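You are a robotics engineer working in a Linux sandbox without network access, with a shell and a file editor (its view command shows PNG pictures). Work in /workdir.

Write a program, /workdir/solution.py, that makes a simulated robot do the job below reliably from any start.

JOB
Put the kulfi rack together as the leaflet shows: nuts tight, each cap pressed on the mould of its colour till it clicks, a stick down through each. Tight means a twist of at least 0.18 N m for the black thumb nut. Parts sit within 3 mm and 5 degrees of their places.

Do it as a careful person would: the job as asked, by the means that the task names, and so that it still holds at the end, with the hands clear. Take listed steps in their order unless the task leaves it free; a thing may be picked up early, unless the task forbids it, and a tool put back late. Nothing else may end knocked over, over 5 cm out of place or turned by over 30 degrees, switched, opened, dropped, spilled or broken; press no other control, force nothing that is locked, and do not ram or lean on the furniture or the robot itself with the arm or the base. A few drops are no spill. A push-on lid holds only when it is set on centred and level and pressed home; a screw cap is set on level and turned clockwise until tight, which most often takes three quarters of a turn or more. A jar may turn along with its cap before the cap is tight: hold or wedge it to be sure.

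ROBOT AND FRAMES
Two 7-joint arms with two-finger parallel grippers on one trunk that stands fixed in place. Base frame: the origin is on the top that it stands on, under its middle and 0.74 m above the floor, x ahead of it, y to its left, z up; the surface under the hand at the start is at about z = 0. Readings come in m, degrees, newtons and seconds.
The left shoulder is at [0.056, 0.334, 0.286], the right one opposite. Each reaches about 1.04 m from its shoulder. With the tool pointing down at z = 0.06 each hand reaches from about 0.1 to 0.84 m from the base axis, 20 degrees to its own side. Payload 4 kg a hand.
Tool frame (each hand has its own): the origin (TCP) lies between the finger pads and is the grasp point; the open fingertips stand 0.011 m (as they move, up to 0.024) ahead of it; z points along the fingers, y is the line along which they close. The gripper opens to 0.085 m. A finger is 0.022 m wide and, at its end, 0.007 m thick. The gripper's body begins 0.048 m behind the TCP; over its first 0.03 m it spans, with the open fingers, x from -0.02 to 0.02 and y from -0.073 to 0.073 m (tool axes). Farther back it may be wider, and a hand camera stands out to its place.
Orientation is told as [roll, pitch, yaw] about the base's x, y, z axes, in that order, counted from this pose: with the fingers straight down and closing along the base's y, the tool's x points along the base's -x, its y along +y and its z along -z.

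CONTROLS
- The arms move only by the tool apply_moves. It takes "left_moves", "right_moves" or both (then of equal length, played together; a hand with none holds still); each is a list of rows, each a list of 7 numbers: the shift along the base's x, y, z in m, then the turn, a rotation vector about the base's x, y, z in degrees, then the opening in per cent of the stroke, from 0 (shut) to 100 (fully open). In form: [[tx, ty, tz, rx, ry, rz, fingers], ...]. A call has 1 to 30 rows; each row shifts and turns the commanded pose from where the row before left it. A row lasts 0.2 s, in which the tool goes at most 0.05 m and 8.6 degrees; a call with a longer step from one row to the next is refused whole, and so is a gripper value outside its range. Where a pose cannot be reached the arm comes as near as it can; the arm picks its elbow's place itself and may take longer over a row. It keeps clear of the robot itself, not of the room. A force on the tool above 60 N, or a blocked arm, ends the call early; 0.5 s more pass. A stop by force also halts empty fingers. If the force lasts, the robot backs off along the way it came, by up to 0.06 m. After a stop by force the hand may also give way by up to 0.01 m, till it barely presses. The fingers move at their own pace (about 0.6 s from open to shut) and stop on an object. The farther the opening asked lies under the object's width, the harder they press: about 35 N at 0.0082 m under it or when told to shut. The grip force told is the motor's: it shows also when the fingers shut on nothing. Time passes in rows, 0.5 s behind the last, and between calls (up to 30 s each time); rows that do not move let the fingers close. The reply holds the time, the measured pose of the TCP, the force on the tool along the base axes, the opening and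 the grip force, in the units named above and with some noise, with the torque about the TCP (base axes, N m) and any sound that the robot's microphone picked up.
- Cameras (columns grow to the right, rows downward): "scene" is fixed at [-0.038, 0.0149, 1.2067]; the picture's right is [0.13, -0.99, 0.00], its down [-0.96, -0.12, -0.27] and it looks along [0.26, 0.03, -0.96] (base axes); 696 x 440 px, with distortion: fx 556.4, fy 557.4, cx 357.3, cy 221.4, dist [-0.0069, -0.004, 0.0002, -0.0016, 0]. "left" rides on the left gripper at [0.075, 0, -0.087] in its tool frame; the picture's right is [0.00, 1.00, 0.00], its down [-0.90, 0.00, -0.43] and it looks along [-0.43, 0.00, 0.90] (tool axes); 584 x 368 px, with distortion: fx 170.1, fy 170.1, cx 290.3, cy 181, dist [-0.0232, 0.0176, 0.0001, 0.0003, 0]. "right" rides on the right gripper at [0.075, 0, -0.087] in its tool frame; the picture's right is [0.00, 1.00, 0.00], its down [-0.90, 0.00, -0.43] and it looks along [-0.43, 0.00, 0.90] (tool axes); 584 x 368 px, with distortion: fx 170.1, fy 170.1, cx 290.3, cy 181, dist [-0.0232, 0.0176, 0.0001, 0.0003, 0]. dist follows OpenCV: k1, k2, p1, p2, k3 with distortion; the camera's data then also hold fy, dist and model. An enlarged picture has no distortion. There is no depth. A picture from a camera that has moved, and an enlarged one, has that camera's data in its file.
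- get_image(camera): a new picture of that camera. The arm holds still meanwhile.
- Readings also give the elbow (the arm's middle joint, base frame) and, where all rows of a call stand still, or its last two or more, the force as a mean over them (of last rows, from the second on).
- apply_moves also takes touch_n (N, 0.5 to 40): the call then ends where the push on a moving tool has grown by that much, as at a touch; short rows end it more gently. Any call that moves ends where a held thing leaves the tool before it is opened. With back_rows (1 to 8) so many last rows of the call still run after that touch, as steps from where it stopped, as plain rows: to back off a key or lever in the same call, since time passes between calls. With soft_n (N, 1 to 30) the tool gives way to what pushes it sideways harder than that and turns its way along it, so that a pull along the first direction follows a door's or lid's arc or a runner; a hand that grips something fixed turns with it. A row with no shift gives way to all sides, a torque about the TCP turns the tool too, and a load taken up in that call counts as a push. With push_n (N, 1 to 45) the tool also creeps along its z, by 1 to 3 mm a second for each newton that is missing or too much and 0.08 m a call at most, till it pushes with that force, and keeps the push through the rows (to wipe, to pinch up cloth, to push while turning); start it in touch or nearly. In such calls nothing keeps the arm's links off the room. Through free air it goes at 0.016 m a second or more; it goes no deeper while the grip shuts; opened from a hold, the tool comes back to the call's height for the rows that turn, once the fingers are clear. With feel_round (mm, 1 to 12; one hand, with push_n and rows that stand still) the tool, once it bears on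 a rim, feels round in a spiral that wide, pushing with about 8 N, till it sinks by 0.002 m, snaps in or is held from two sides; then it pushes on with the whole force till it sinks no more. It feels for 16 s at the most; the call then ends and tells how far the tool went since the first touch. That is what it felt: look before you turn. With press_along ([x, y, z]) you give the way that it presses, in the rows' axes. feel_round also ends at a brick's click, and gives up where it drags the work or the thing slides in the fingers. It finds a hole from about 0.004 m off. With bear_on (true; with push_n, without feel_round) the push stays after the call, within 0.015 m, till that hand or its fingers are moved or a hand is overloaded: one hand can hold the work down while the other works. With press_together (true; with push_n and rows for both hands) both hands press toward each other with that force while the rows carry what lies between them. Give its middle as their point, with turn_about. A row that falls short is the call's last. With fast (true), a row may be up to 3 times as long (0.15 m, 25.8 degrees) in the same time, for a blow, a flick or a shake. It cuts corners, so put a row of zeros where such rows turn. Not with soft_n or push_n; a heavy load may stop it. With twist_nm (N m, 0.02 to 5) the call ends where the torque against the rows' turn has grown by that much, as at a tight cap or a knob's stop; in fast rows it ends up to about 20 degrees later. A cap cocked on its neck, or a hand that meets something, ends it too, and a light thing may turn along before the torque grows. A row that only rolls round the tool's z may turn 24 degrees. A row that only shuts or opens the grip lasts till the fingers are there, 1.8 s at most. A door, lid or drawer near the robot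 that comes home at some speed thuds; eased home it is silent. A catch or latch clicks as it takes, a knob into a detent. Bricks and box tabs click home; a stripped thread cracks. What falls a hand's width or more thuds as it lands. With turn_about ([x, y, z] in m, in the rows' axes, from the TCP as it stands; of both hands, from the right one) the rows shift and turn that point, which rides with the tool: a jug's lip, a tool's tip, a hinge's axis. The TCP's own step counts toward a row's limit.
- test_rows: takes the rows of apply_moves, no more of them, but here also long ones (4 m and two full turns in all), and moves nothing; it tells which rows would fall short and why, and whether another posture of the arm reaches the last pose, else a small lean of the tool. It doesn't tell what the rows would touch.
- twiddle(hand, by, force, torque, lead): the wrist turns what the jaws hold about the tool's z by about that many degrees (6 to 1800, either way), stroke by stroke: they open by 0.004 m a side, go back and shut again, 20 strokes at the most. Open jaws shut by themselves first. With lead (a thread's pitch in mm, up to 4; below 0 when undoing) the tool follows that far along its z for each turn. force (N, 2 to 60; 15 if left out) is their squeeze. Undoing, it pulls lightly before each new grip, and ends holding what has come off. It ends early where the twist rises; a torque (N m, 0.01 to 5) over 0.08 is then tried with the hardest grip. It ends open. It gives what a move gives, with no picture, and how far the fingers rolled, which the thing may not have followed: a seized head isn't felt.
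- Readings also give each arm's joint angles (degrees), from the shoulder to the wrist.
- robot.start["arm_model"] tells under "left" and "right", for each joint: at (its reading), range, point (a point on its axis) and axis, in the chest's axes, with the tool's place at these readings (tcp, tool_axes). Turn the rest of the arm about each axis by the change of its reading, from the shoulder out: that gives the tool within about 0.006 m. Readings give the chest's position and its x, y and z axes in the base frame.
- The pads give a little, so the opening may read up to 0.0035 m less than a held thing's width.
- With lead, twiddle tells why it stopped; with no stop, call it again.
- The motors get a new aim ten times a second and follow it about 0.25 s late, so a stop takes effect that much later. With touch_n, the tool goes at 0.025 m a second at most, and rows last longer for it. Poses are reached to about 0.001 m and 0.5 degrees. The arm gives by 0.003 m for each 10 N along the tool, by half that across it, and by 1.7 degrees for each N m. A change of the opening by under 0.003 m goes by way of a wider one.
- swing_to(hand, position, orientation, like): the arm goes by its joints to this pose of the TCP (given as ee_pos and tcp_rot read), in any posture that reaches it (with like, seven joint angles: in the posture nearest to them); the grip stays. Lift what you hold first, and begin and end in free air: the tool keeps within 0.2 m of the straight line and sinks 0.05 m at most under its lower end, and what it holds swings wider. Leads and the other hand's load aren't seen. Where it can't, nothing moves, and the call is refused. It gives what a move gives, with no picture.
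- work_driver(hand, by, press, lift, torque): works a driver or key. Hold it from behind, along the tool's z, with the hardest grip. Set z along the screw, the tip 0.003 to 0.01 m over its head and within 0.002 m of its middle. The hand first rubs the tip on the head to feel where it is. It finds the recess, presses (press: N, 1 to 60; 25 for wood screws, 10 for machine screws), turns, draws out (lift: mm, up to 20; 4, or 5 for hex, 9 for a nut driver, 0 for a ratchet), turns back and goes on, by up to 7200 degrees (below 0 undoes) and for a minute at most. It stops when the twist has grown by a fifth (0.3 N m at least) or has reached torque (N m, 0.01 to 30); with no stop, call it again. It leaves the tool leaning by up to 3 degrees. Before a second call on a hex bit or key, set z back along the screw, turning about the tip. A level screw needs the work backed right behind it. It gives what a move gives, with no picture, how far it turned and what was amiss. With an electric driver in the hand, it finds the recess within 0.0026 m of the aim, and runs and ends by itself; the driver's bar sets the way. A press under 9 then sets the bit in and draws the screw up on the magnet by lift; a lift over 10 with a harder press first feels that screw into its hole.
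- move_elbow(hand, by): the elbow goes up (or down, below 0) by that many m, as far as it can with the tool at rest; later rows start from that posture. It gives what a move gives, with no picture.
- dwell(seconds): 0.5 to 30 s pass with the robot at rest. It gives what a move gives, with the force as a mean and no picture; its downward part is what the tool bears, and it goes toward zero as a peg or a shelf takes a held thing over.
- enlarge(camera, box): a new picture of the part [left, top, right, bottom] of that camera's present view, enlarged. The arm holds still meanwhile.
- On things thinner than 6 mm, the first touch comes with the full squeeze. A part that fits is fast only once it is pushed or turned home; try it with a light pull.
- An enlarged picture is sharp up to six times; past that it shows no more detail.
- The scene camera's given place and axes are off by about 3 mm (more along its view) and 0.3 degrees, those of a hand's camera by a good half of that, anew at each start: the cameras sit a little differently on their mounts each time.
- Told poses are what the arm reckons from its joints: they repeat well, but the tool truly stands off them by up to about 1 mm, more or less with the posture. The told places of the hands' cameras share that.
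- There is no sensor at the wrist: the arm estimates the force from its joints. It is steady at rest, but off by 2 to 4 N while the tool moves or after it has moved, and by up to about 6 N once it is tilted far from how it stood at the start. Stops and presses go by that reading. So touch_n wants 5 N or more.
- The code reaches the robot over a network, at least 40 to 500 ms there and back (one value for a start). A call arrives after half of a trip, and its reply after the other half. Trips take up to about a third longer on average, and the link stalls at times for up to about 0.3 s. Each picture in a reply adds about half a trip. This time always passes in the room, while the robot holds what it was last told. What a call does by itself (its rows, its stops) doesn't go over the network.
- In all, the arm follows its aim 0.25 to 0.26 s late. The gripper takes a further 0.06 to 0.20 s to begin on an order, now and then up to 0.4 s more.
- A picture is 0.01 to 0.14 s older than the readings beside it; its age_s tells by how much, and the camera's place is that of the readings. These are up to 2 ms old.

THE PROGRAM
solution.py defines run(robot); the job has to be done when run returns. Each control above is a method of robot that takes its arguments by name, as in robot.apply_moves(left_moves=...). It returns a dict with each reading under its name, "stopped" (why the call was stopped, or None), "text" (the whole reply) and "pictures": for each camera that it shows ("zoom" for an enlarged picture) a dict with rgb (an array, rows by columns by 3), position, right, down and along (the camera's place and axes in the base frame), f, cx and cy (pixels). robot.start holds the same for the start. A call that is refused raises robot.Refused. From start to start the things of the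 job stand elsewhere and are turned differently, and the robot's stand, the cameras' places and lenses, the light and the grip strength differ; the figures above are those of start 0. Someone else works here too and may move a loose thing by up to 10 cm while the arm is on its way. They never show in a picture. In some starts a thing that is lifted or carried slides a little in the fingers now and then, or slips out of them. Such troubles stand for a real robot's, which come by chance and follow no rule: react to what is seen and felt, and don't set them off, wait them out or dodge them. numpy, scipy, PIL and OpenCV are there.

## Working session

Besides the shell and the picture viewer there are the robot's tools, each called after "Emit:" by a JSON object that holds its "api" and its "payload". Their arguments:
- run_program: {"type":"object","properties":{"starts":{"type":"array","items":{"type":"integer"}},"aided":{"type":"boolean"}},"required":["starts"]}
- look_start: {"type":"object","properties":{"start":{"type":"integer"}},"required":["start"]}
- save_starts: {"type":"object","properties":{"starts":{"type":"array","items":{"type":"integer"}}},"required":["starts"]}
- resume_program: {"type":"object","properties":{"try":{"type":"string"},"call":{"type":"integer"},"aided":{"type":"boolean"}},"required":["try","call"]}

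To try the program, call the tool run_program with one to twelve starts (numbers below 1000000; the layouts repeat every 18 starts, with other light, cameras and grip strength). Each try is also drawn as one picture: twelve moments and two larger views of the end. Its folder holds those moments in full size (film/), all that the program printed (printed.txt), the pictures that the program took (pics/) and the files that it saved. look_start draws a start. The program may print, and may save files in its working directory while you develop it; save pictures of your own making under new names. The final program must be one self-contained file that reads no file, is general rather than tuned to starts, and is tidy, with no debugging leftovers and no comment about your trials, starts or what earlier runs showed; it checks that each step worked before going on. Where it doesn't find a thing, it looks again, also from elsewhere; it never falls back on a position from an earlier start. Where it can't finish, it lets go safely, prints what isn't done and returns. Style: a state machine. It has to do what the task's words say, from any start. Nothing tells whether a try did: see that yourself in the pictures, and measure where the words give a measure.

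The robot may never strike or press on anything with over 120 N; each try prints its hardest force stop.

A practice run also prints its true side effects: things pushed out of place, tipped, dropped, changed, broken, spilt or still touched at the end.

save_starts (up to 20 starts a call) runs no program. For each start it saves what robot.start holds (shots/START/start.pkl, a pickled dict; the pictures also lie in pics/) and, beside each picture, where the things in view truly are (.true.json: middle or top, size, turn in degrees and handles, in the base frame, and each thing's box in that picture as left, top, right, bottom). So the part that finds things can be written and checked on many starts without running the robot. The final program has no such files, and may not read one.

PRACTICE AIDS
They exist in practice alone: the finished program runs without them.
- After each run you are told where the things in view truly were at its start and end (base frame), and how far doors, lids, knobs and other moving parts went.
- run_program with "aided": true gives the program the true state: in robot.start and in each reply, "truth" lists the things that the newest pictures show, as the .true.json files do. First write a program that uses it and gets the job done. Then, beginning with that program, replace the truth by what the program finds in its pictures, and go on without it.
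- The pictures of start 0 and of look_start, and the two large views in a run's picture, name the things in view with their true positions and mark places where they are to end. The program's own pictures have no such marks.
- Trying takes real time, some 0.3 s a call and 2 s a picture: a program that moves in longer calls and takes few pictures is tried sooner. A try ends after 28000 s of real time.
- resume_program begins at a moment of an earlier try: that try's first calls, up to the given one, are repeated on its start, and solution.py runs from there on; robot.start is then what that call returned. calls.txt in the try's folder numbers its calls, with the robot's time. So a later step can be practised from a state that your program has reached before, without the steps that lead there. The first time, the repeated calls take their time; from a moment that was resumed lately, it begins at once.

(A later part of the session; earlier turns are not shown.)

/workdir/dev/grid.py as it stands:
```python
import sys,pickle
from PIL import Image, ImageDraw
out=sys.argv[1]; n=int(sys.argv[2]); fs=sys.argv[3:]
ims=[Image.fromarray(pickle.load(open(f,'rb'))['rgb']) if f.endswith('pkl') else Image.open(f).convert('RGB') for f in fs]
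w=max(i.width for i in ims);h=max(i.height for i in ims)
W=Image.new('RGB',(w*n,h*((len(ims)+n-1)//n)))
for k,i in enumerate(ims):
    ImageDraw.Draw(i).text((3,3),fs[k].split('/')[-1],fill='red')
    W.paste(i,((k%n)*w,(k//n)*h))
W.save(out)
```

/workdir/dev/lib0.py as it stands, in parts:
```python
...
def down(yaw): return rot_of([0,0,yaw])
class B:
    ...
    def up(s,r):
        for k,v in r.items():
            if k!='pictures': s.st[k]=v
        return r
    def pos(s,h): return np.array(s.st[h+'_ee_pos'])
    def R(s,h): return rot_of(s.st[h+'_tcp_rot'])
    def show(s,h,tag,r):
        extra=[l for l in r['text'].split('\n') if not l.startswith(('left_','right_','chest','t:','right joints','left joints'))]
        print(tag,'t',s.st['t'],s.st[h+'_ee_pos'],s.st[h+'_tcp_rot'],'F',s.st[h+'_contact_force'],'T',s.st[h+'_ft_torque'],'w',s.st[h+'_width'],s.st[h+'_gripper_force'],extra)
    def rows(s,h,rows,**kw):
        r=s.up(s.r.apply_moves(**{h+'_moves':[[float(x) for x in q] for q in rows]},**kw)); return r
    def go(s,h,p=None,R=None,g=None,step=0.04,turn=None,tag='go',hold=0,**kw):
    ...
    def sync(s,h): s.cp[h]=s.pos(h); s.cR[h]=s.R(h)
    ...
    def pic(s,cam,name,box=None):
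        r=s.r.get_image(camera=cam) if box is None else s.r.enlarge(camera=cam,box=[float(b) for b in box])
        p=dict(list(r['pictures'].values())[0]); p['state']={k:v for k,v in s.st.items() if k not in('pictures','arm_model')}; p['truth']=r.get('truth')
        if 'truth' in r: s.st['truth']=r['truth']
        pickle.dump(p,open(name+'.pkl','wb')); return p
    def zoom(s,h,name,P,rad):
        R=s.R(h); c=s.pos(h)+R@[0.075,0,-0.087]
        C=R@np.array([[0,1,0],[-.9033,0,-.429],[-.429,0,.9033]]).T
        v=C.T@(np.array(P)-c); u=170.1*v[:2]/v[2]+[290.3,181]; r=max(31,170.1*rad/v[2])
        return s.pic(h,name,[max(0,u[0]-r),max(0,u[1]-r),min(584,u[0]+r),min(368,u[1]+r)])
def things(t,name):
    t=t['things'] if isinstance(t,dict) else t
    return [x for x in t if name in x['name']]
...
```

```bash
cd /workdir; tail -1 runs/013_start12/calls.txt
cat dev/lib0.py > solution.py; cat >> solution.py <<'E'
def run(robot):
    b=B(robot); h='right'
    def roll(a,g,rate=23.5,tag='',**kw):
        n=int(np.ceil(abs(a)/rate)); b.grip[h]=g
        r=b.rows(h,[[0,0,0,*(b.R(h)[:,2]*a/n),g]]*n,**kw); b.sync(h)
        if tag: b.show(h,tag,r)
        return r
    def tq(n=5):
        v=[b.up(robot.dwell(seconds=0.5))['right_ft_torque'][2] for _ in range(n)]; return round(np.mean(v),2),round(np.std(v),2)
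    print(robot.dwell(seconds=2)['text'].split('\n')[8:])
    for k in range(12):
        r=roll(3,0); print(b.st['right_tcp_rot'][2],tq(),r.get('heard'),b.st['right_width'],end=' | ')
        if k%3==2:
            T=robot.get_image(camera=h)['truth']; print([(t['yaw'],t['centre']) for t in things(T,'nut')[:1]+things(T,'base')])
E
```

```text
148 228.1 s dwell
```

Emit:
{"api": "resume_program", "payload": {"try": "runs/013_start12", "call": 148, "aided": true}}

```text
start 12: the program ran to its end; ended at 327 s after 77 calls; force stops 0; side effects: kulfi nut is still touched; picture: runs/014_start12/film.png
truly, at the start (base frame, m): kulfi rack base middle [0.354, -0.027, 0.031], turned -91.0 degrees; holed guide middle [0.284, -0.347, 0.022], turned -92.0 degrees; pink kulfi mould middle [0.103, 0.219, 0.035], turned 70.0 degrees; bamboo stick middle [0.363, -0.24, 0.069], turned -92.0 degrees; green kulfi mould middle [0.365, 0.514, 0.035], turned 15.0 degrees; bamboo stick middle [0.361, -0.28, 0.069], turned -92.0 degrees; orange kulfi mould middle [0.278, 0.32, 0.039], turned 176.0 degrees; bamboo stick middle [0.36, -0.32, 0.069], turned -92.0 degrees; blue kulfi mould middle [0.266, 0.102, 0.035], turned -6.0 degrees; bamboo stick middle [0.358, -0.36, 0.069], turned -92.0 degrees; black thumb nut middle [0.272, -0.148, 0.009], turned -59.0 degrees; black thumb nut middle [0.2, -0.393, 0.009], turned -13.0 degrees; pink mould cap middle [0.304, 0.245, 0.016], turned -8.0 degrees; green mould cap middle [0.508, 0.238, 0.012], turned -62.0 degrees; orange mould cap middle [0.592, 0.387, 0.012], turned -23.0 degrees; blue mould cap middle [0.186, 0.266, 0.012], turned 166.0 degrees
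truly, at the end (base frame, m): kulfi rack base middle [0.354, -0.029, 0.031], turned -91.0 degrees; holed guide middle [0.354, -0.028, 0.051], turned -92.0 degrees; pink kulfi mould middle [0.103, 0.219, 0.035], turned 70.0 degrees; bamboo stick middle [0.367, -0.242, 0.069], turned -93.0 degrees; green kulfi mould middle [0.365, 0.514, 0.035], turned 15.0 degrees; bamboo stick middle [0.365, -0.282, 0.069], turned -93.0 degrees; orange kulfi mould middle [0.278, 0.32, 0.039], turned 176.0 degrees; bamboo stick middle [0.361, -0.32, 0.069], turned -93.0 degrees; blue kulfi mould middle [0.266, 0.102, 0.035], turned -6.0 degrees; bamboo stick middle [0.362, -0.36, 0.069], turned -93.0 degrees; black thumb nut middle [0.351, -0.154, 0.062], turned -96.0 degrees; pink mould cap middle [0.304, 0.245, 0.016], turned -8.0 degrees; green mould cap middle [0.508, 0.238, 0.012], turned -62.0 degrees; orange mould cap middle [0.592, 0.387, 0.012], turned -23.0 degrees; blue mould cap middle [0.186, 0.266, 0.012], turned 166.0 degrees; brown tray middle [0.349, -0.349, 0.017], turned -93.0 degrees
['left_joint angles: [-45.2, -0.4, -9.8, 108.3, 0.1, 72.1, 35.5]', 'left_elbow: [0.053, 0.331, 0.7069]', 'right_ee_pos: [0.3518, -0.1527, 0.0828]', 'right_tcp_rot: [0.4, 0.0, 72.2]', 'right_contact_force: [1.3, 1.6, 0.7]', 'right_mean force: [1.69, 1.38, 0.55]', 'right_ft_torque: [-0.26, 0.2, 0.02]', 'right_width: 0.0253', 'right_gripper_force: 41.4', 'right_joint angles: [70.7, 35.5, 56.4, 125.2, -45.2, 43.3, -91.3]', 'right_elbow: [0.15, -0.0981, 0.6262]', 'chest position: [-0.0001, -0.0001, 0.2858]', 'chest axes: [[1.0, 0.0, 0.0], [0.0, 1.0, 0.0], [0.0, 0.0, 1.0]]']
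69.3 (np.float64(0.01), np.float64(0.01)) None 0.0253 | 66.7 (np.float64(0.01), np.float64(0.02)) None 0.0253 | 63.7 (np.float64(0.18), np.float64(0.03)) None 0.0253 | [(-71.0, [0.351, -0.154, 0.062]), (-91.0, [0.354, -0.029, 0.031])]
60.4 (np.float64(-0.01), np.float64(0.16)) None 0.0253 | 57.7 (np.float64(0.07), np.float64(0.09)) None 0.0253 | 54.7 (np.float64(0.21), np.float64(0.11)) None 0.0253 | [(-80.0, [0.351, -0.154, 0.062]), (-91.0, [0.354, -0.029, 0.031])]
52.0 (np.float64(-0.0), np.float64(0.13)) None 0.0253 | 48.9 (np.float64(0.07), np.float64(0.24)) None 0.0253 | 45.9 (np.float64(0.03), np.float64(0.1)) None 0.0253 | [(-89.0, [0.351, -0.154, 0.062]), (-91.0, [0.354, -0.029, 0.031])]
42.6 (np.float64(0.07), np.float64(0.09)) None 0.0253 | 40.1 (np.float64(-0.03), np.float64(0.11)) None 0.0253 | 37.2 (np.float64(0.24), np.float64(0.1)) None 0.0253 | [(-96.0, [0.351, -0.154, 0.062]), (-91.0, [0.354, -0.029, 0.031])]
```

```bash
cd /workdir; cat dev/lib0.py > solution.py; cat >> solution.py <<'E'
def run(robot):
    b=B(robot); h='right'
    def roll(a,g,rate=23.5,tag='',**kw):
        n=int(np.ceil(abs(a)/rate)); b.grip[h]=g
        r=b.rows(h,[[0,0,0,*(b.R(h)[:,2]*a/n),g]]*n,**kw); b.sync(h)
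        return r
    def rep(tag,r):
        T=robot.get_image(camera=h)['truth']; print(tag,b.st['right_tcp_rot'][2],b.st['right_ft_torque'][2],r.get('heard'),(r['stopped'] or '')[:70],b.st['right_width'],[(t['yaw'],t['centre']) for t in things(T,'nut')[:1]+things(T,'base')])
    b.go(h,g=42,tag=''); roll(-260,42); b.go(h,[.3515,-.1535,.0828],down(b.st['right_tcp_rot'][2]),tag=''); b.go(h,g=0,tag='')
    for tw in (.15,.15,.2,.2,.25,.25,.3,.3,.35,.4,.45,.5,.6,.7):
        r=roll(20,0,rate=2,twist_nm=tw); rep(tw,r)
E
```

```text
(no output)
```

Emit:
{"api": "resume_program", "payload": {"try": "runs/013_start12", "call": 148, "aided": true}}

```text
start 12: the program ran to its end; ended at 269 s after 32 calls; force stops 0; side effects: kulfi nut is still touched; picture: runs/015_start12/film.png
truly, at the start (base frame, m): kulfi rack base middle [0.354, -0.027, 0.031], turned -91.0 degrees; holed guide middle [0.284, -0.347, 0.022], turned -92.0 degrees; pink kulfi mould middle [0.103, 0.219, 0.035], turned 70.0 degrees; bamboo stick middle [0.363, -0.24, 0.069], turned -92.0 degrees; green kulfi mould middle [0.365, 0.514, 0.035], turned 15.0 degrees; bamboo stick middle [0.361, -0.28, 0.069], turned -92.0 degrees; orange kulfi mould middle [0.278, 0.32, 0.039], turned 176.0 degrees; bamboo stick middle [0.36, -0.32, 0.069], turned -92.0 degrees; blue kulfi mould middle [0.266, 0.102, 0.035], turned -6.0 degrees; bamboo stick middle [0.358, -0.36, 0.069], turned -92.0 degrees; black thumb nut middle [0.272, -0.148, 0.009], turned -59.0 degrees; black thumb nut middle [0.2, -0.393, 0.009], turned -13.0 degrees; pink mould cap middle [0.304, 0.245, 0.016], turned -8.0 degrees; green mould cap middle [0.508, 0.238, 0.012], turned -62.0 degrees; orange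 mould cap middle [0.592, 0.387, 0.012], turned -23.0 degrees; blue mould cap middle [0.186, 0.266, 0.012], turned 166.0 degrees
truly, at the end (base frame, m): kulfi rack base middle [0.353, -0.029, 0.031], turned -91.0 degrees; holed guide middle [0.353, -0.028, 0.051], turned -91.0 degrees; pink kulfi mould middle [0.103, 0.219, 0.035], turned 70.0 degrees; bamboo stick middle [0.367, -0.242, 0.069], turned -93.0 degrees; green kulfi mould middle [0.365, 0.514, 0.035], turned 15.0 degrees; bamboo stick middle [0.365, -0.282, 0.069], turned -93.0 degrees; orange kulfi mould middle [0.278, 0.32, 0.039], turned 176.0 degrees; bamboo stick middle [0.361, -0.32, 0.069], turned -93.0 degrees; blue kulfi mould middle [0.266, 0.102, 0.035], turned -6.0 degrees; bamboo stick middle [0.362, -0.36, 0.069], turned -93.0 degrees; black thumb nut middle [0.351, -0.154, 0.062], turned -99.0 degrees; black thumb nut middle [0.2, -0.393, 0.009], turned -13.0 degrees; pink mould cap middle [0.304, 0.245, 0.016], turned -8.0 degrees; green mould cap middle [0.508, 0.238, 0.012], turned -62.0 degrees; orange mould cap middle [0.592, 0.387, 0.012], turned -23.0 degrees; blue mould cap middle [0.186, 0.266, 0.012], turned 166.0 degrees
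0.15 -35.5 -0.1 None stopped in row 5 (right hand): the torque grew by the amount asked; th 0.0259 [(-70.0, [0.352, -0.154, 0.062]), (-91.0, [0.354, -0.029, 0.031])]
0.15 -37.0 -0.05 None stopped in row 3 (right hand): the torque grew by the amount asked; th 0.0259 [(-72.0, [0.352, -0.154, 0.062]), (-91.0, [0.354, -0.029, 0.031])]
0.2 -37.5 -0.07 None stopped in row 2 (right hand): the torque grew by the amount asked; th 0.0259 [(-72.0, [0.352, -0.154, 0.062]), (-91.0, [0.354, -0.029, 0.031])]
0.2 -40.3 -0.11 None stopped in row 3 (right hand): the torque grew by the amount asked; th 0.0259 [(-75.0, [0.352, -0.154, 0.062]), (-91.0, [0.354, -0.029, 0.031])]
0.25 -41.8 -0.14 None stopped in row 3 (right hand): the torque grew by the amount asked; th 0.0259 [(-77.0, [0.352, -0.154, 0.062]), (-91.0, [0.354, -0.029, 0.031])]
0.25 -43.0 -0.19 None stopped in row 3 (right hand): the torque grew by the amount asked; th 0.0259 [(-78.0, [0.351, -0.154, 0.062]), (-91.0, [0.354, -0.029, 0.031])]
0.3 -44.4 -0.19 None stopped in row 3 (right hand): the torque grew by the amount asked; th 0.0259 [(-80.0, [0.351, -0.154, 0.062]), (-91.0, [0.354, -0.029, 0.031])]
0.3 -45.2 0.01 None stopped in row 2 (right hand): the torque grew by the amount asked; th 0.0259 [(-80.0, [0.351, -0.154, 0.062]), (-91.0, [0.354, -0.029, 0.031])]
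0.35 -45.9 -0.1 None stopped in row 3 (right hand): the torque grew by the amount asked; th 0.0259 [(-81.0, [0.351, -0.154, 0.062]), (-91.0, [0.354, -0.029, 0.031])]
0.4 -56.7 -0.2 None stopped in row 7 (right hand): the torque grew by the amount asked; th 0.0259 [(-92.0, [0.351, -0.154, 0.062]), (-91.0, [0.354, -0.029, 0.031])]
0.45 -57.6 -0.15 None stopped in row 3 (right hand): the torque grew by the amount asked; th 0.0256 [(-93.0, [0.351, -0.154, 0.062]), (-91.0, [0.354, -0.029, 0.031])]
0.5 -58.9 -0.06 None stopped in row 3 (right hand): the torque grew by the amount asked; th 0.0256 [(-96.0, [0.351, -0.154, 0.062]), (-91.0, [0.354, -0.029, 0.031])]
0.6 -63.8 -0.04 None stopped in row 4 (right hand): the torque grew by the amount asked; th 0.0259 [(-98.0, [0.351, -0.154, 0.062]), (-91.0, [0.353, -0.029, 0.031])]
0.7 -82.6 0.33 None  0.0253 [(-99.0, [0.351, -0.154, 0.062]), (-91.0, [0.353, -0.029, 0.031])]
```

```bash
cd /workdir
mkdir -p src; cat > src/10_base.py <<'E'
"""Puts the kulfi rack together: guide, thumb nuts, moulds, caps and sticks, in the leaflet's order.

Lengths are in metres and angles in degrees. Every part's frame has its origin in the middle of its
foot and z along its axis; the rack's x runs along its row of moulds.
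"""
from dataclasses import dataclass, field
from enum import Enum, auto
from functools import cached_property, lru_cache
from itertools import product

import cv2
import numpy as np
from scipy.ndimage import gaussian_filter1d
from scipy.spatial import ConvexHull
from scipy.spatial.transform import Rotation

# ---------------------------------------------------------------------------------------------- frames

X, Y, Z = np.eye(3)


def norm(v):
    return np.linalg.norm(v, axis=-1)


def unit(v):
    return v / np.maximum(norm(v), 1e-12)[..., None]


def turn(vector):
    """The rotation matrix of a rotation vector."""
    return Rotation.from_rotvec(vector, degrees=True).as_matrix()


def turn_vector(matrix):
    return Rotation.from_matrix(matrix).as_rotvec(degrees=True)


def angle_between(a, b):
    return np.degrees(np.arctan2(norm(np.cross(a, b)), np.dot(a, b)))


def turn_onto(a, b):
    """The least rotation that takes direction a to direction b."""
    axis = np.cross(a, b)
    return turn((unit(axis) if norm(axis) > 1e-9 else X) * angle_between(a, b))


def wrap(angle, period=360):
    return (angle + period / 2) % period - period / 2


class Pose:
    """A rigid frame: origin p, and axes in the columns of R."""

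    def __init__(self, p=(0, 0, 0), R=np.eye(3)):
        self.p, self.R = np.array(p, float), np.array(R, float)

    def __matmul__(self, other):
        return Pose(self.p + self.R @ other.p, self.R @ other.R)

    def __call__(self, points):
        return np.asarray(points) @ self.R.T + self.p

    def local(self, points):
        return (np.asarray(points) - self.p) @ self.R

    def shifted(self, by):
        return Pose(self.p + by, self.R)

    def at_height(self, z):
        return Pose([self.p[0], self.p[1], z], self.R)

    @property
    def inverse(self):
        return Pose(-self.p @ self.R, self.R.T)

    @property
    def axis(self):
        return self.R[:, 2]

    @property
    def tilt(self):
        return angle_between(self.axis, Z)

    @property
    def yaw(self):
        return np.degrees(np.arctan2(-self.R[0, 1], self.R[1, 1]))


def flat(x, y, z=0.0, yaw=0.0):
    return Pose([x, y, z], turn(Z * yaw))


def hand_axes(yaw, lean=0.0):
    """Tool axes for fingers pointing down, leaning about their closing line; above 0 the camera is on top."""
    return turn(Z * yaw) @ turn(Y * (180 + lean))
E
cat > dev/collect.py <<'E'
def run(robot):
    b=B(robot)
    for h,s in(('left',1),('right',-1)):
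        p=b.pos(h); b.go(h,[p[0],p[1],.34],tag=''); b.go(h,[.3,.65*s,.33],down(90*s),step=.049,tag='')
    p=robot.start['pictures']['scene']; b.pic('scene','sc0',[0,0,696,440])
    for h,s in(('left',1),('right',-1)):
        for k,y in enumerate((.14,.31,.48,.65)):
            b.go(h,[.3,y*s,.33],down(90*s),g=0 if k==2 else 100,step=.049,tag='')
            b.pic(h,f's_{h}{k}',[108,0,473,230])
            if k==0:
                for sg in(-1,1): b.zoom(h,f'f_{h}100_{sg}',b.pos(h)+b.R(h)@[0.011,sg*.0465,-0.008],0.01)
            if k==2: b.zoom(h,f'f_{h}0_0',b.pos(h)+b.R(h)@[0.011,0,0.003],0.01)
E
cat dev/lib0.py dev/collect.py > solution.py
```

```text
(no output)
```

Emit:
{"api": "run_program", "payload": {"starts": [3,4,6,11], "aided": true}}

```text
start 3: the program ran to its end; ended at 25 s after 27 calls; force stops 1, the hardest at 60 N; side effects: none; picture: runs/016_start3/film.png
truly, at the start (base frame, m): kulfi rack base middle [0.328, 0.217, 0.031], turned -77.0 degrees; holed guide middle [0.225, -0.1, 0.022], turned -90.0 degrees; pink kulfi mould middle [0.12, 0.431, 0.035], turned -75.0 degrees; bamboo stick middle [0.299, 0.01, 0.069], turned -90.0 degrees; green kulfi mould middle [0.453, 0.534, 0.035], turned 56.0 degrees; bamboo stick middle [0.299, -0.03, 0.069], turned -90.0 degrees; orange kulfi mould middle [0.162, 0.242, 0.035], turned -113.0 degrees; bamboo stick middle [0.3, -0.07, 0.069], turned -90.0 degrees; blue kulfi mould middle [0.207, 0.53, 0.039], turned -84.0 degrees; bamboo stick middle [0.299, -0.11, 0.069], turned -90.0 degrees; black thumb nut middle [0.452, -0.095, 0.009], turned 18.0 degrees; black thumb nut middle [0.426, -0.246, 0.009], turned -161.0 degrees; pink mould cap middle [0.443, 0.739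, 0.012], turned 147.0 degrees; green mould cap middle [0.196, 0.35, 0.012], turned -15.0 degrees; orange mould cap middle [0.325, 0.488, 0.016], turned -122.0 degrees; blue mould cap middle [0.072, 0.636, 0.012], turned 127.0 degrees
truly, at the end (base frame, m): kulfi rack base middle [0.328, 0.217, 0.031], turned -77.0 degrees; holed guide middle [0.225, -0.1, 0.022], turned -90.0 degrees; pink kulfi mould middle [0.12, 0.431, 0.035], turned -75.0 degrees; bamboo stick middle [0.299, 0.01, 0.069], turned -90.0 degrees; green kulfi mould middle [0.453, 0.534, 0.035], turned 56.0 degrees; bamboo stick middle [0.299, -0.03, 0.069], turned -90.0 degrees; orange kulfi mould middle [0.162, 0.242, 0.035], turned -113.0 degrees; bamboo stick middle [0.3, -0.07, 0.069], turned -90.0 degrees; blue kulfi mould middle [0.207, 0.53, 0.039], turned -84.0 degrees; black thumb nut middle [0.452, -0.095, 0.009], turned 18.0 degrees; pink mould cap middle [0.443, 0.739, 0.012], turned 147.0 degrees; green mould cap middle [0.196, 0.35, 0.012], turned -15.0 degrees; orange mould cap middle [0.325, 0.488, 0.016], turned -122.0 degrees; blue mould cap middle [0.072, 0.636, 0.012], turned 127.0 degrees; blue basket middle [0.364, -0.538, 0.018], turned 0.0 degrees; folded yellow t-shirt middle [0.133, -0.509, 0.03], turned -89.0 degrees

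start 4: the program ran to its end; ended at 23 s after 27 calls; force stops 0; side effects: none; picture: runs/016_start4/film.png
truly, at the start (base frame, m): kulfi rack base middle [0.149, -0.125, 0.031], turned -91.0 degrees; holed guide middle [0.231, -0.441, 0.022], turned -92.0 degrees; pink kulfi mould middle [0.172, 0.168, 0.035], turned 34.0 degrees; bamboo stick middle [0.31, -0.334, 0.069], turned -92.0 degrees; green kulfi mould middle [0.252, 0.166, 0.039], turned 105.0 degrees; bamboo stick middle [0.308, -0.374, 0.069], turned -92.0 degrees; orange kulfi mould middle [0.444, 0.18, 0.035], turned -33.0 degrees; bamboo stick middle [0.31, -0.415, 0.069], turned -92.0 degrees; blue kulfi mould middle [0.239, 0.245, 0.039], turned -17.0 degrees; bamboo stick middle [0.305, -0.454, 0.069], turned -92.0 degrees; black thumb nut middle [0.326, -0.555, 0.013], turned -58.0 degrees; black thumb nut middle [0.304, -0.643, 0.009], turned -140.0 degrees; pink mould cap middle [0.417, 0.321, 0.012], turned 77.0 degrees; green mould cap middle [0.321, -0.144, 0.012], turned 155.0 degrees; orange mould cap middle [0.233, 0.402, 0.012], turned 37.0 degrees; blue mould cap middle [0.248, 0.005, 0.012], turned -7.0 degrees
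truly, at the end (base frame, m): kulfi rack base middle [0.149, -0.125, 0.031], turned -91.0 degrees; holed guide middle [0.231, -0.441, 0.022], turned -92.0 degrees; pink kulfi mould middle [0.172, 0.168, 0.035], turned 34.0 degrees; bamboo stick middle [0.31, -0.334, 0.069], turned -92.0 degrees; green kulfi mould middle [0.252, 0.166, 0.039], turned 105.0 degrees; bamboo stick middle [0.308, -0.374, 0.069], turned -92.0 degrees; orange kulfi mould middle [0.444, 0.18, 0.035], turned -33.0 degrees; bamboo stick middle [0.31, -0.415, 0.069], turned -92.0 degrees; blue kulfi mould middle [0.239, 0.245, 0.039], turned -17.0 degrees; bamboo stick middle [0.305, -0.454, 0.069], turned -92.0 degrees; black thumb nut middle [0.326, -0.555, 0.013], turned -58.0 degrees; black thumb nut middle [0.304, -0.643, 0.009], turned -140.0 degrees; pink mould cap middle [0.417, 0.321, 0.012], turned 77.0 degrees; green mould cap middle [0.321, -0.144, 0.012], turned 155.0 degrees; orange mould cap middle [0.233, 0.402, 0.012], turned 37.0 degrees; blue mould cap middle [0.248, 0.005, 0.012], turned -7.0 degrees

start 6: the program ran to its end; ended at 24 s after 27 calls; force stops 0; side effects: none; picture: runs/016_start6/film.png
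truly, at the start (base frame, m): kulfi rack base middle [0.276, -0.076, 0.031], turned -87.0 degrees; holed guide middle [0.173, -0.391, 0.022], turned -93.0 degrees; pink kulfi mould middle [-0.002, 0.185, 0.035], turned -106.0 degrees; bamboo stick middle [0.252, -0.284, 0.069], turned -93.0 degrees; green kulfi mould middle [0.218, 0.113, 0.039], turned 86.0 degrees; bamboo stick middle [0.25, -0.324, 0.069], turned -93.0 degrees; orange kulfi mould middle [0.216, 0.293, 0.039], turned 155.0 degrees; bamboo stick middle [0.252, -0.365, 0.069], turned -93.0 degrees; blue kulfi mould middle [0.178, -0.136, 0.035], turned -99.0 degrees; bamboo stick middle [0.247, -0.404, 0.069], turned -93.0 degrees; black thumb nut middle [0.314, -0.387, 0.013], turned -62.0 degrees; black thumb nut middle [0.299, -0.323, 0.013], turned -80.0 degrees; pink mould cap middle [0.292, 0.453, 0.012], turned 61.0 degrees; green mould cap middle [0.368, 0.238, 0.012], turned -88.0 degrees; orange mould cap middle [0.092, 0.075, 0.012], turned -13.0 degrees; blue mould cap middle [0.185, 0.209, 0.016], turned 37.0 degrees
truly, at the end (base frame, m): kulfi rack base middle [0.276, -0.076, 0.031], turned -87.0 degrees; holed guide middle [0.173, -0.391, 0.022], turned -93.0 degrees; pink kulfi mould middle [-0.002, 0.185, 0.035], turned -106.0 degrees; bamboo stick middle [0.252, -0.284, 0.069], turned -93.0 degrees; green kulfi mould middle [0.218, 0.113, 0.039], turned 86.0 degrees; bamboo stick middle [0.25, -0.324, 0.069], turned -93.0 degrees; orange kulfi mould middle [0.216, 0.293, 0.039], turned 155.0 degrees; bamboo stick middle [0.252, -0.365, 0.069], turned -93.0 degrees; blue kulfi mould middle [0.178, -0.136, 0.035], turned -99.0 degrees; bamboo stick middle [0.247, -0.404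, 0.069], turned -93.0 degrees; black thumb nut middle [0.314, -0.387, 0.013], turned -62.0 degrees; black thumb nut middle [0.299, -0.323, 0.013], turned -80.0 degrees; pink mould cap middle [0.292, 0.453, 0.012], turned 61.0 degrees; green mould cap middle [0.368, 0.238, 0.012], turned -88.0 degrees; orange mould cap middle [0.092, 0.075, 0.012], turned -13.0 degrees; blue mould cap middle [0.185, 0.209, 0.016], turned 37.0 degrees

start 11: the program ran to its end; ended at 27 s after 27 calls; force stops 0; side effects: none; picture: runs/016_start11/film.png
truly, at the start (base frame, m): kulfi rack base middle [0.284, -0.136, 0.031], turned -93.0 degrees; holed guide middle [0.182, -0.453, 0.022], turned -89.0 degrees; pink kulfi mould middle [0.104, -0.114, 0.035], turned -114.0 degrees; bamboo stick middle [0.255, -0.342, 0.069], turned -89.0 degrees; green kulfi mould middle [0.358, 0.167, 0.035], turned -5.0 degrees; bamboo stick middle [0.255, -0.381, 0.069], turned -89.0 degrees; orange kulfi mould middle [0.04, 0.143, 0.035], turned -122.0 degrees; bamboo stick middle [0.259, -0.423, 0.069], turned -89.0 degrees; blue kulfi mould middle [0.382, 0.311, 0.035], turned -135.0 degrees; bamboo stick middle [0.256, -0.462, 0.069], turned -89.0 degrees; black thumb nut middle [0.304, -0.368, 0.013], turned 112.0 degrees; black thumb nut middle [0.032, -0.402, 0.009], turned -169.0 degrees; pink mould cap middle [0.183, 0.182, 0.016], turned 92.0 degrees; green mould cap middle [0.164, 0.401, 0.012], turned -92.0 degrees; orange mould cap middle [0.192, 0.29, 0.016], turned -90.0 degrees; blue mould cap middle [0.216, 0.103, 0.016], turned 31.0 degrees
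truly, at the end (base frame, m): kulfi rack base middle [0.284, -0.136, 0.031], turned -93.0 degrees; holed guide middle [0.182, -0.453, 0.022], turned -89.0 degrees; pink kulfi mould middle [0.104, -0.114, 0.035], turned -114.0 degrees; bamboo stick middle [0.255, -0.342, 0.069], turned -89.0 degrees; green kulfi mould middle [0.358, 0.167, 0.035], turned -5.0 degrees; bamboo stick middle [0.255, -0.381, 0.069], turned -89.0 degrees; orange kulfi mould middle [0.04, 0.143, 0.035], turned -122.0 degrees; blue kulfi mould middle [0.382, 0.311, 0.035], turned -135.0 degrees; black thumb nut middle [0.304, -0.368, 0.013], turned 112.0 degrees; black thumb nut middle [0.032, -0.402, 0.009], turned -169.0 degrees; pink mould cap middle [0.183, 0.182, 0.016], turned 92.0 degrees; green mould cap middle [0.164, 0.401, 0.012], turned -92.0 degrees; orange mould cap middle [0.192, 0.29, 0.016], turned -90.0 degrees; blue mould cap middle [0.216, 0.103, 0.016], turned 31.0 degrees; blue basket middle [0.314, -0.888, 0.018], turned 0.0 degrees; folded yellow t-shirt middle [0.084, -0.859, 0.03], turned -89.0 degrees
```

```bash
cd /workdir; ls -d runs/*/ | tail -4; cd $(ls -d runs/*/ | tail -1); python3 ../../dev/grid.py ../../dev/g.png 3 s_*.pkl
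```

```text
runs/016_start11/
runs/016_start3/
runs/016_start4/
runs/016_start6/
```

View /workdir/dev/g.png

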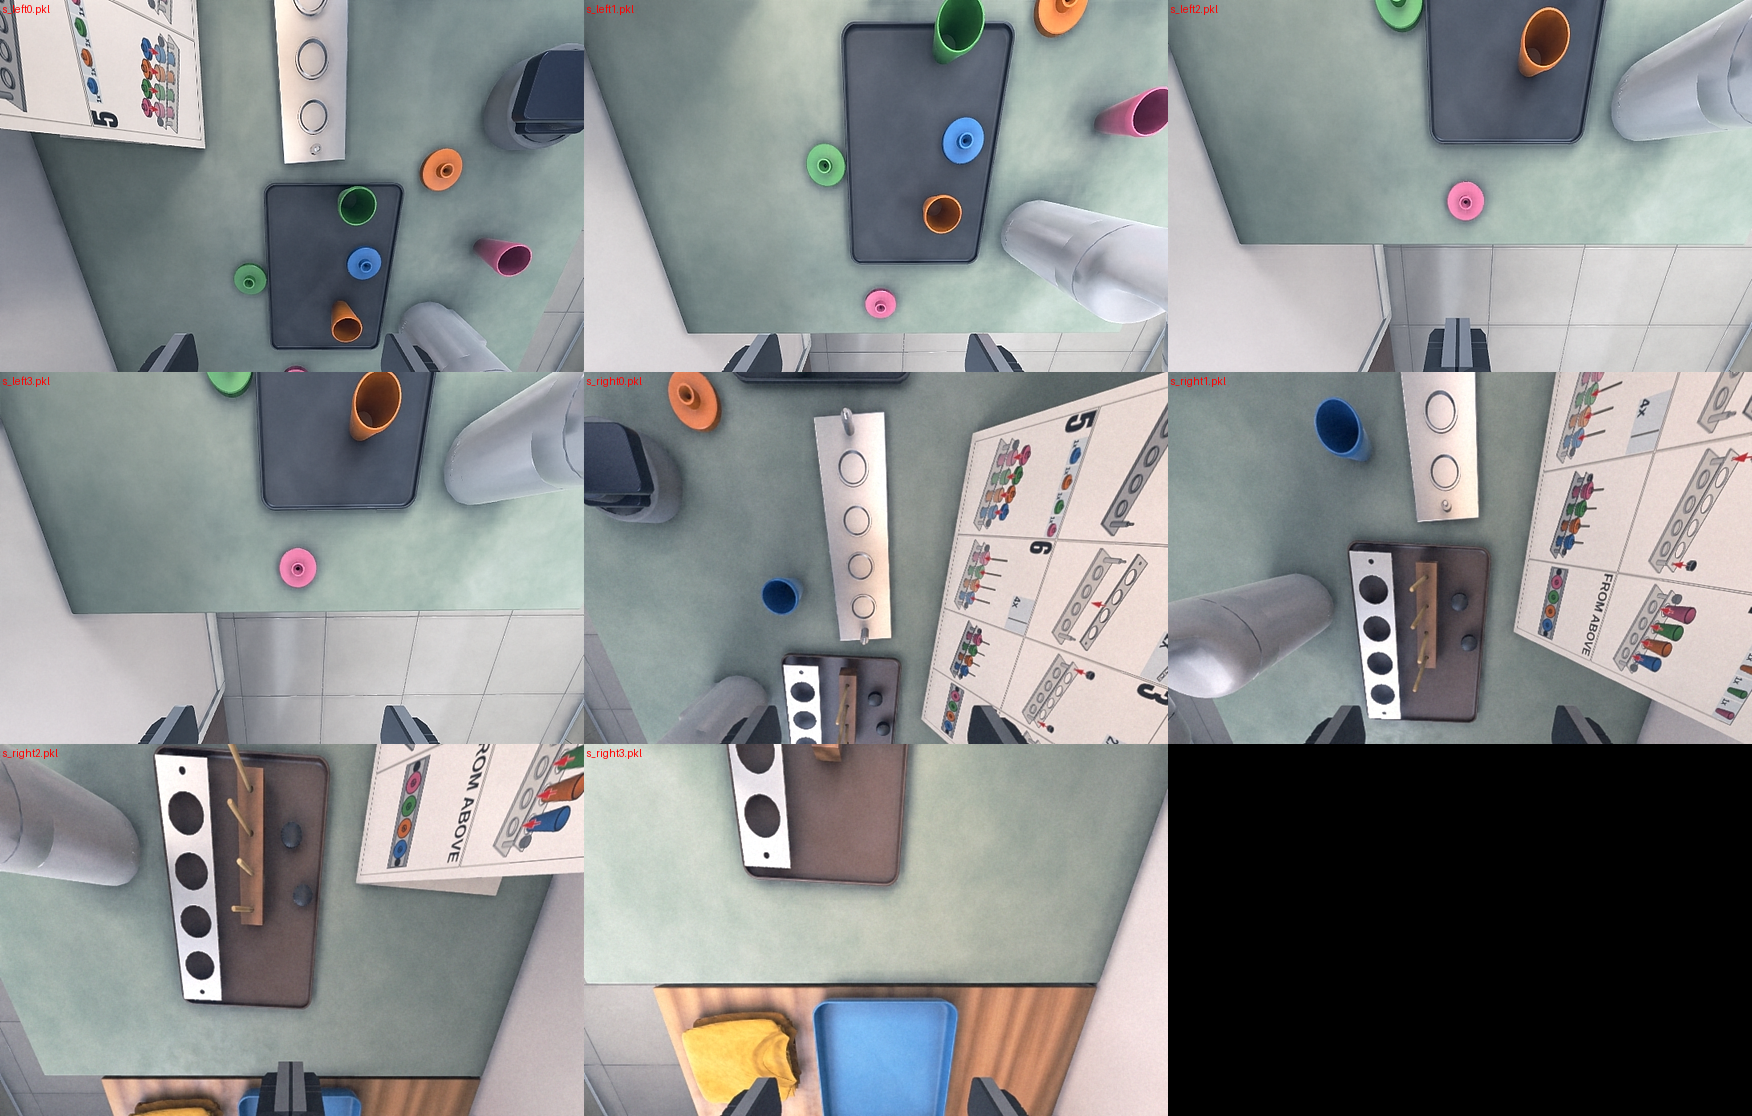

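```bash
cd /workdir && ls && ls dev src runs && nproc && free -g
```

```text
dev
pics
runs
shots
solution.py
src
start0
dev:
ba.py
ba1.py
collect.py
g.png
g2.png
grid.py
kin0.py
lib0.py
m0.png
m1.png
m2.png
mont.py
q.pkl

runs:
002_start1
003_start5
004_start12
006_start12
007_start12
008_start12
009_start12
010_start12
011_start12
012_start12
013_start12
014_start12
015_start12
016_start11
016_start3
016_start4
016_start6

src:
10_base.py
2
               total        used        free      shared  buff/cache   available
Mem:               3           0           3           0           0           3
Swap:              0           0           0
```

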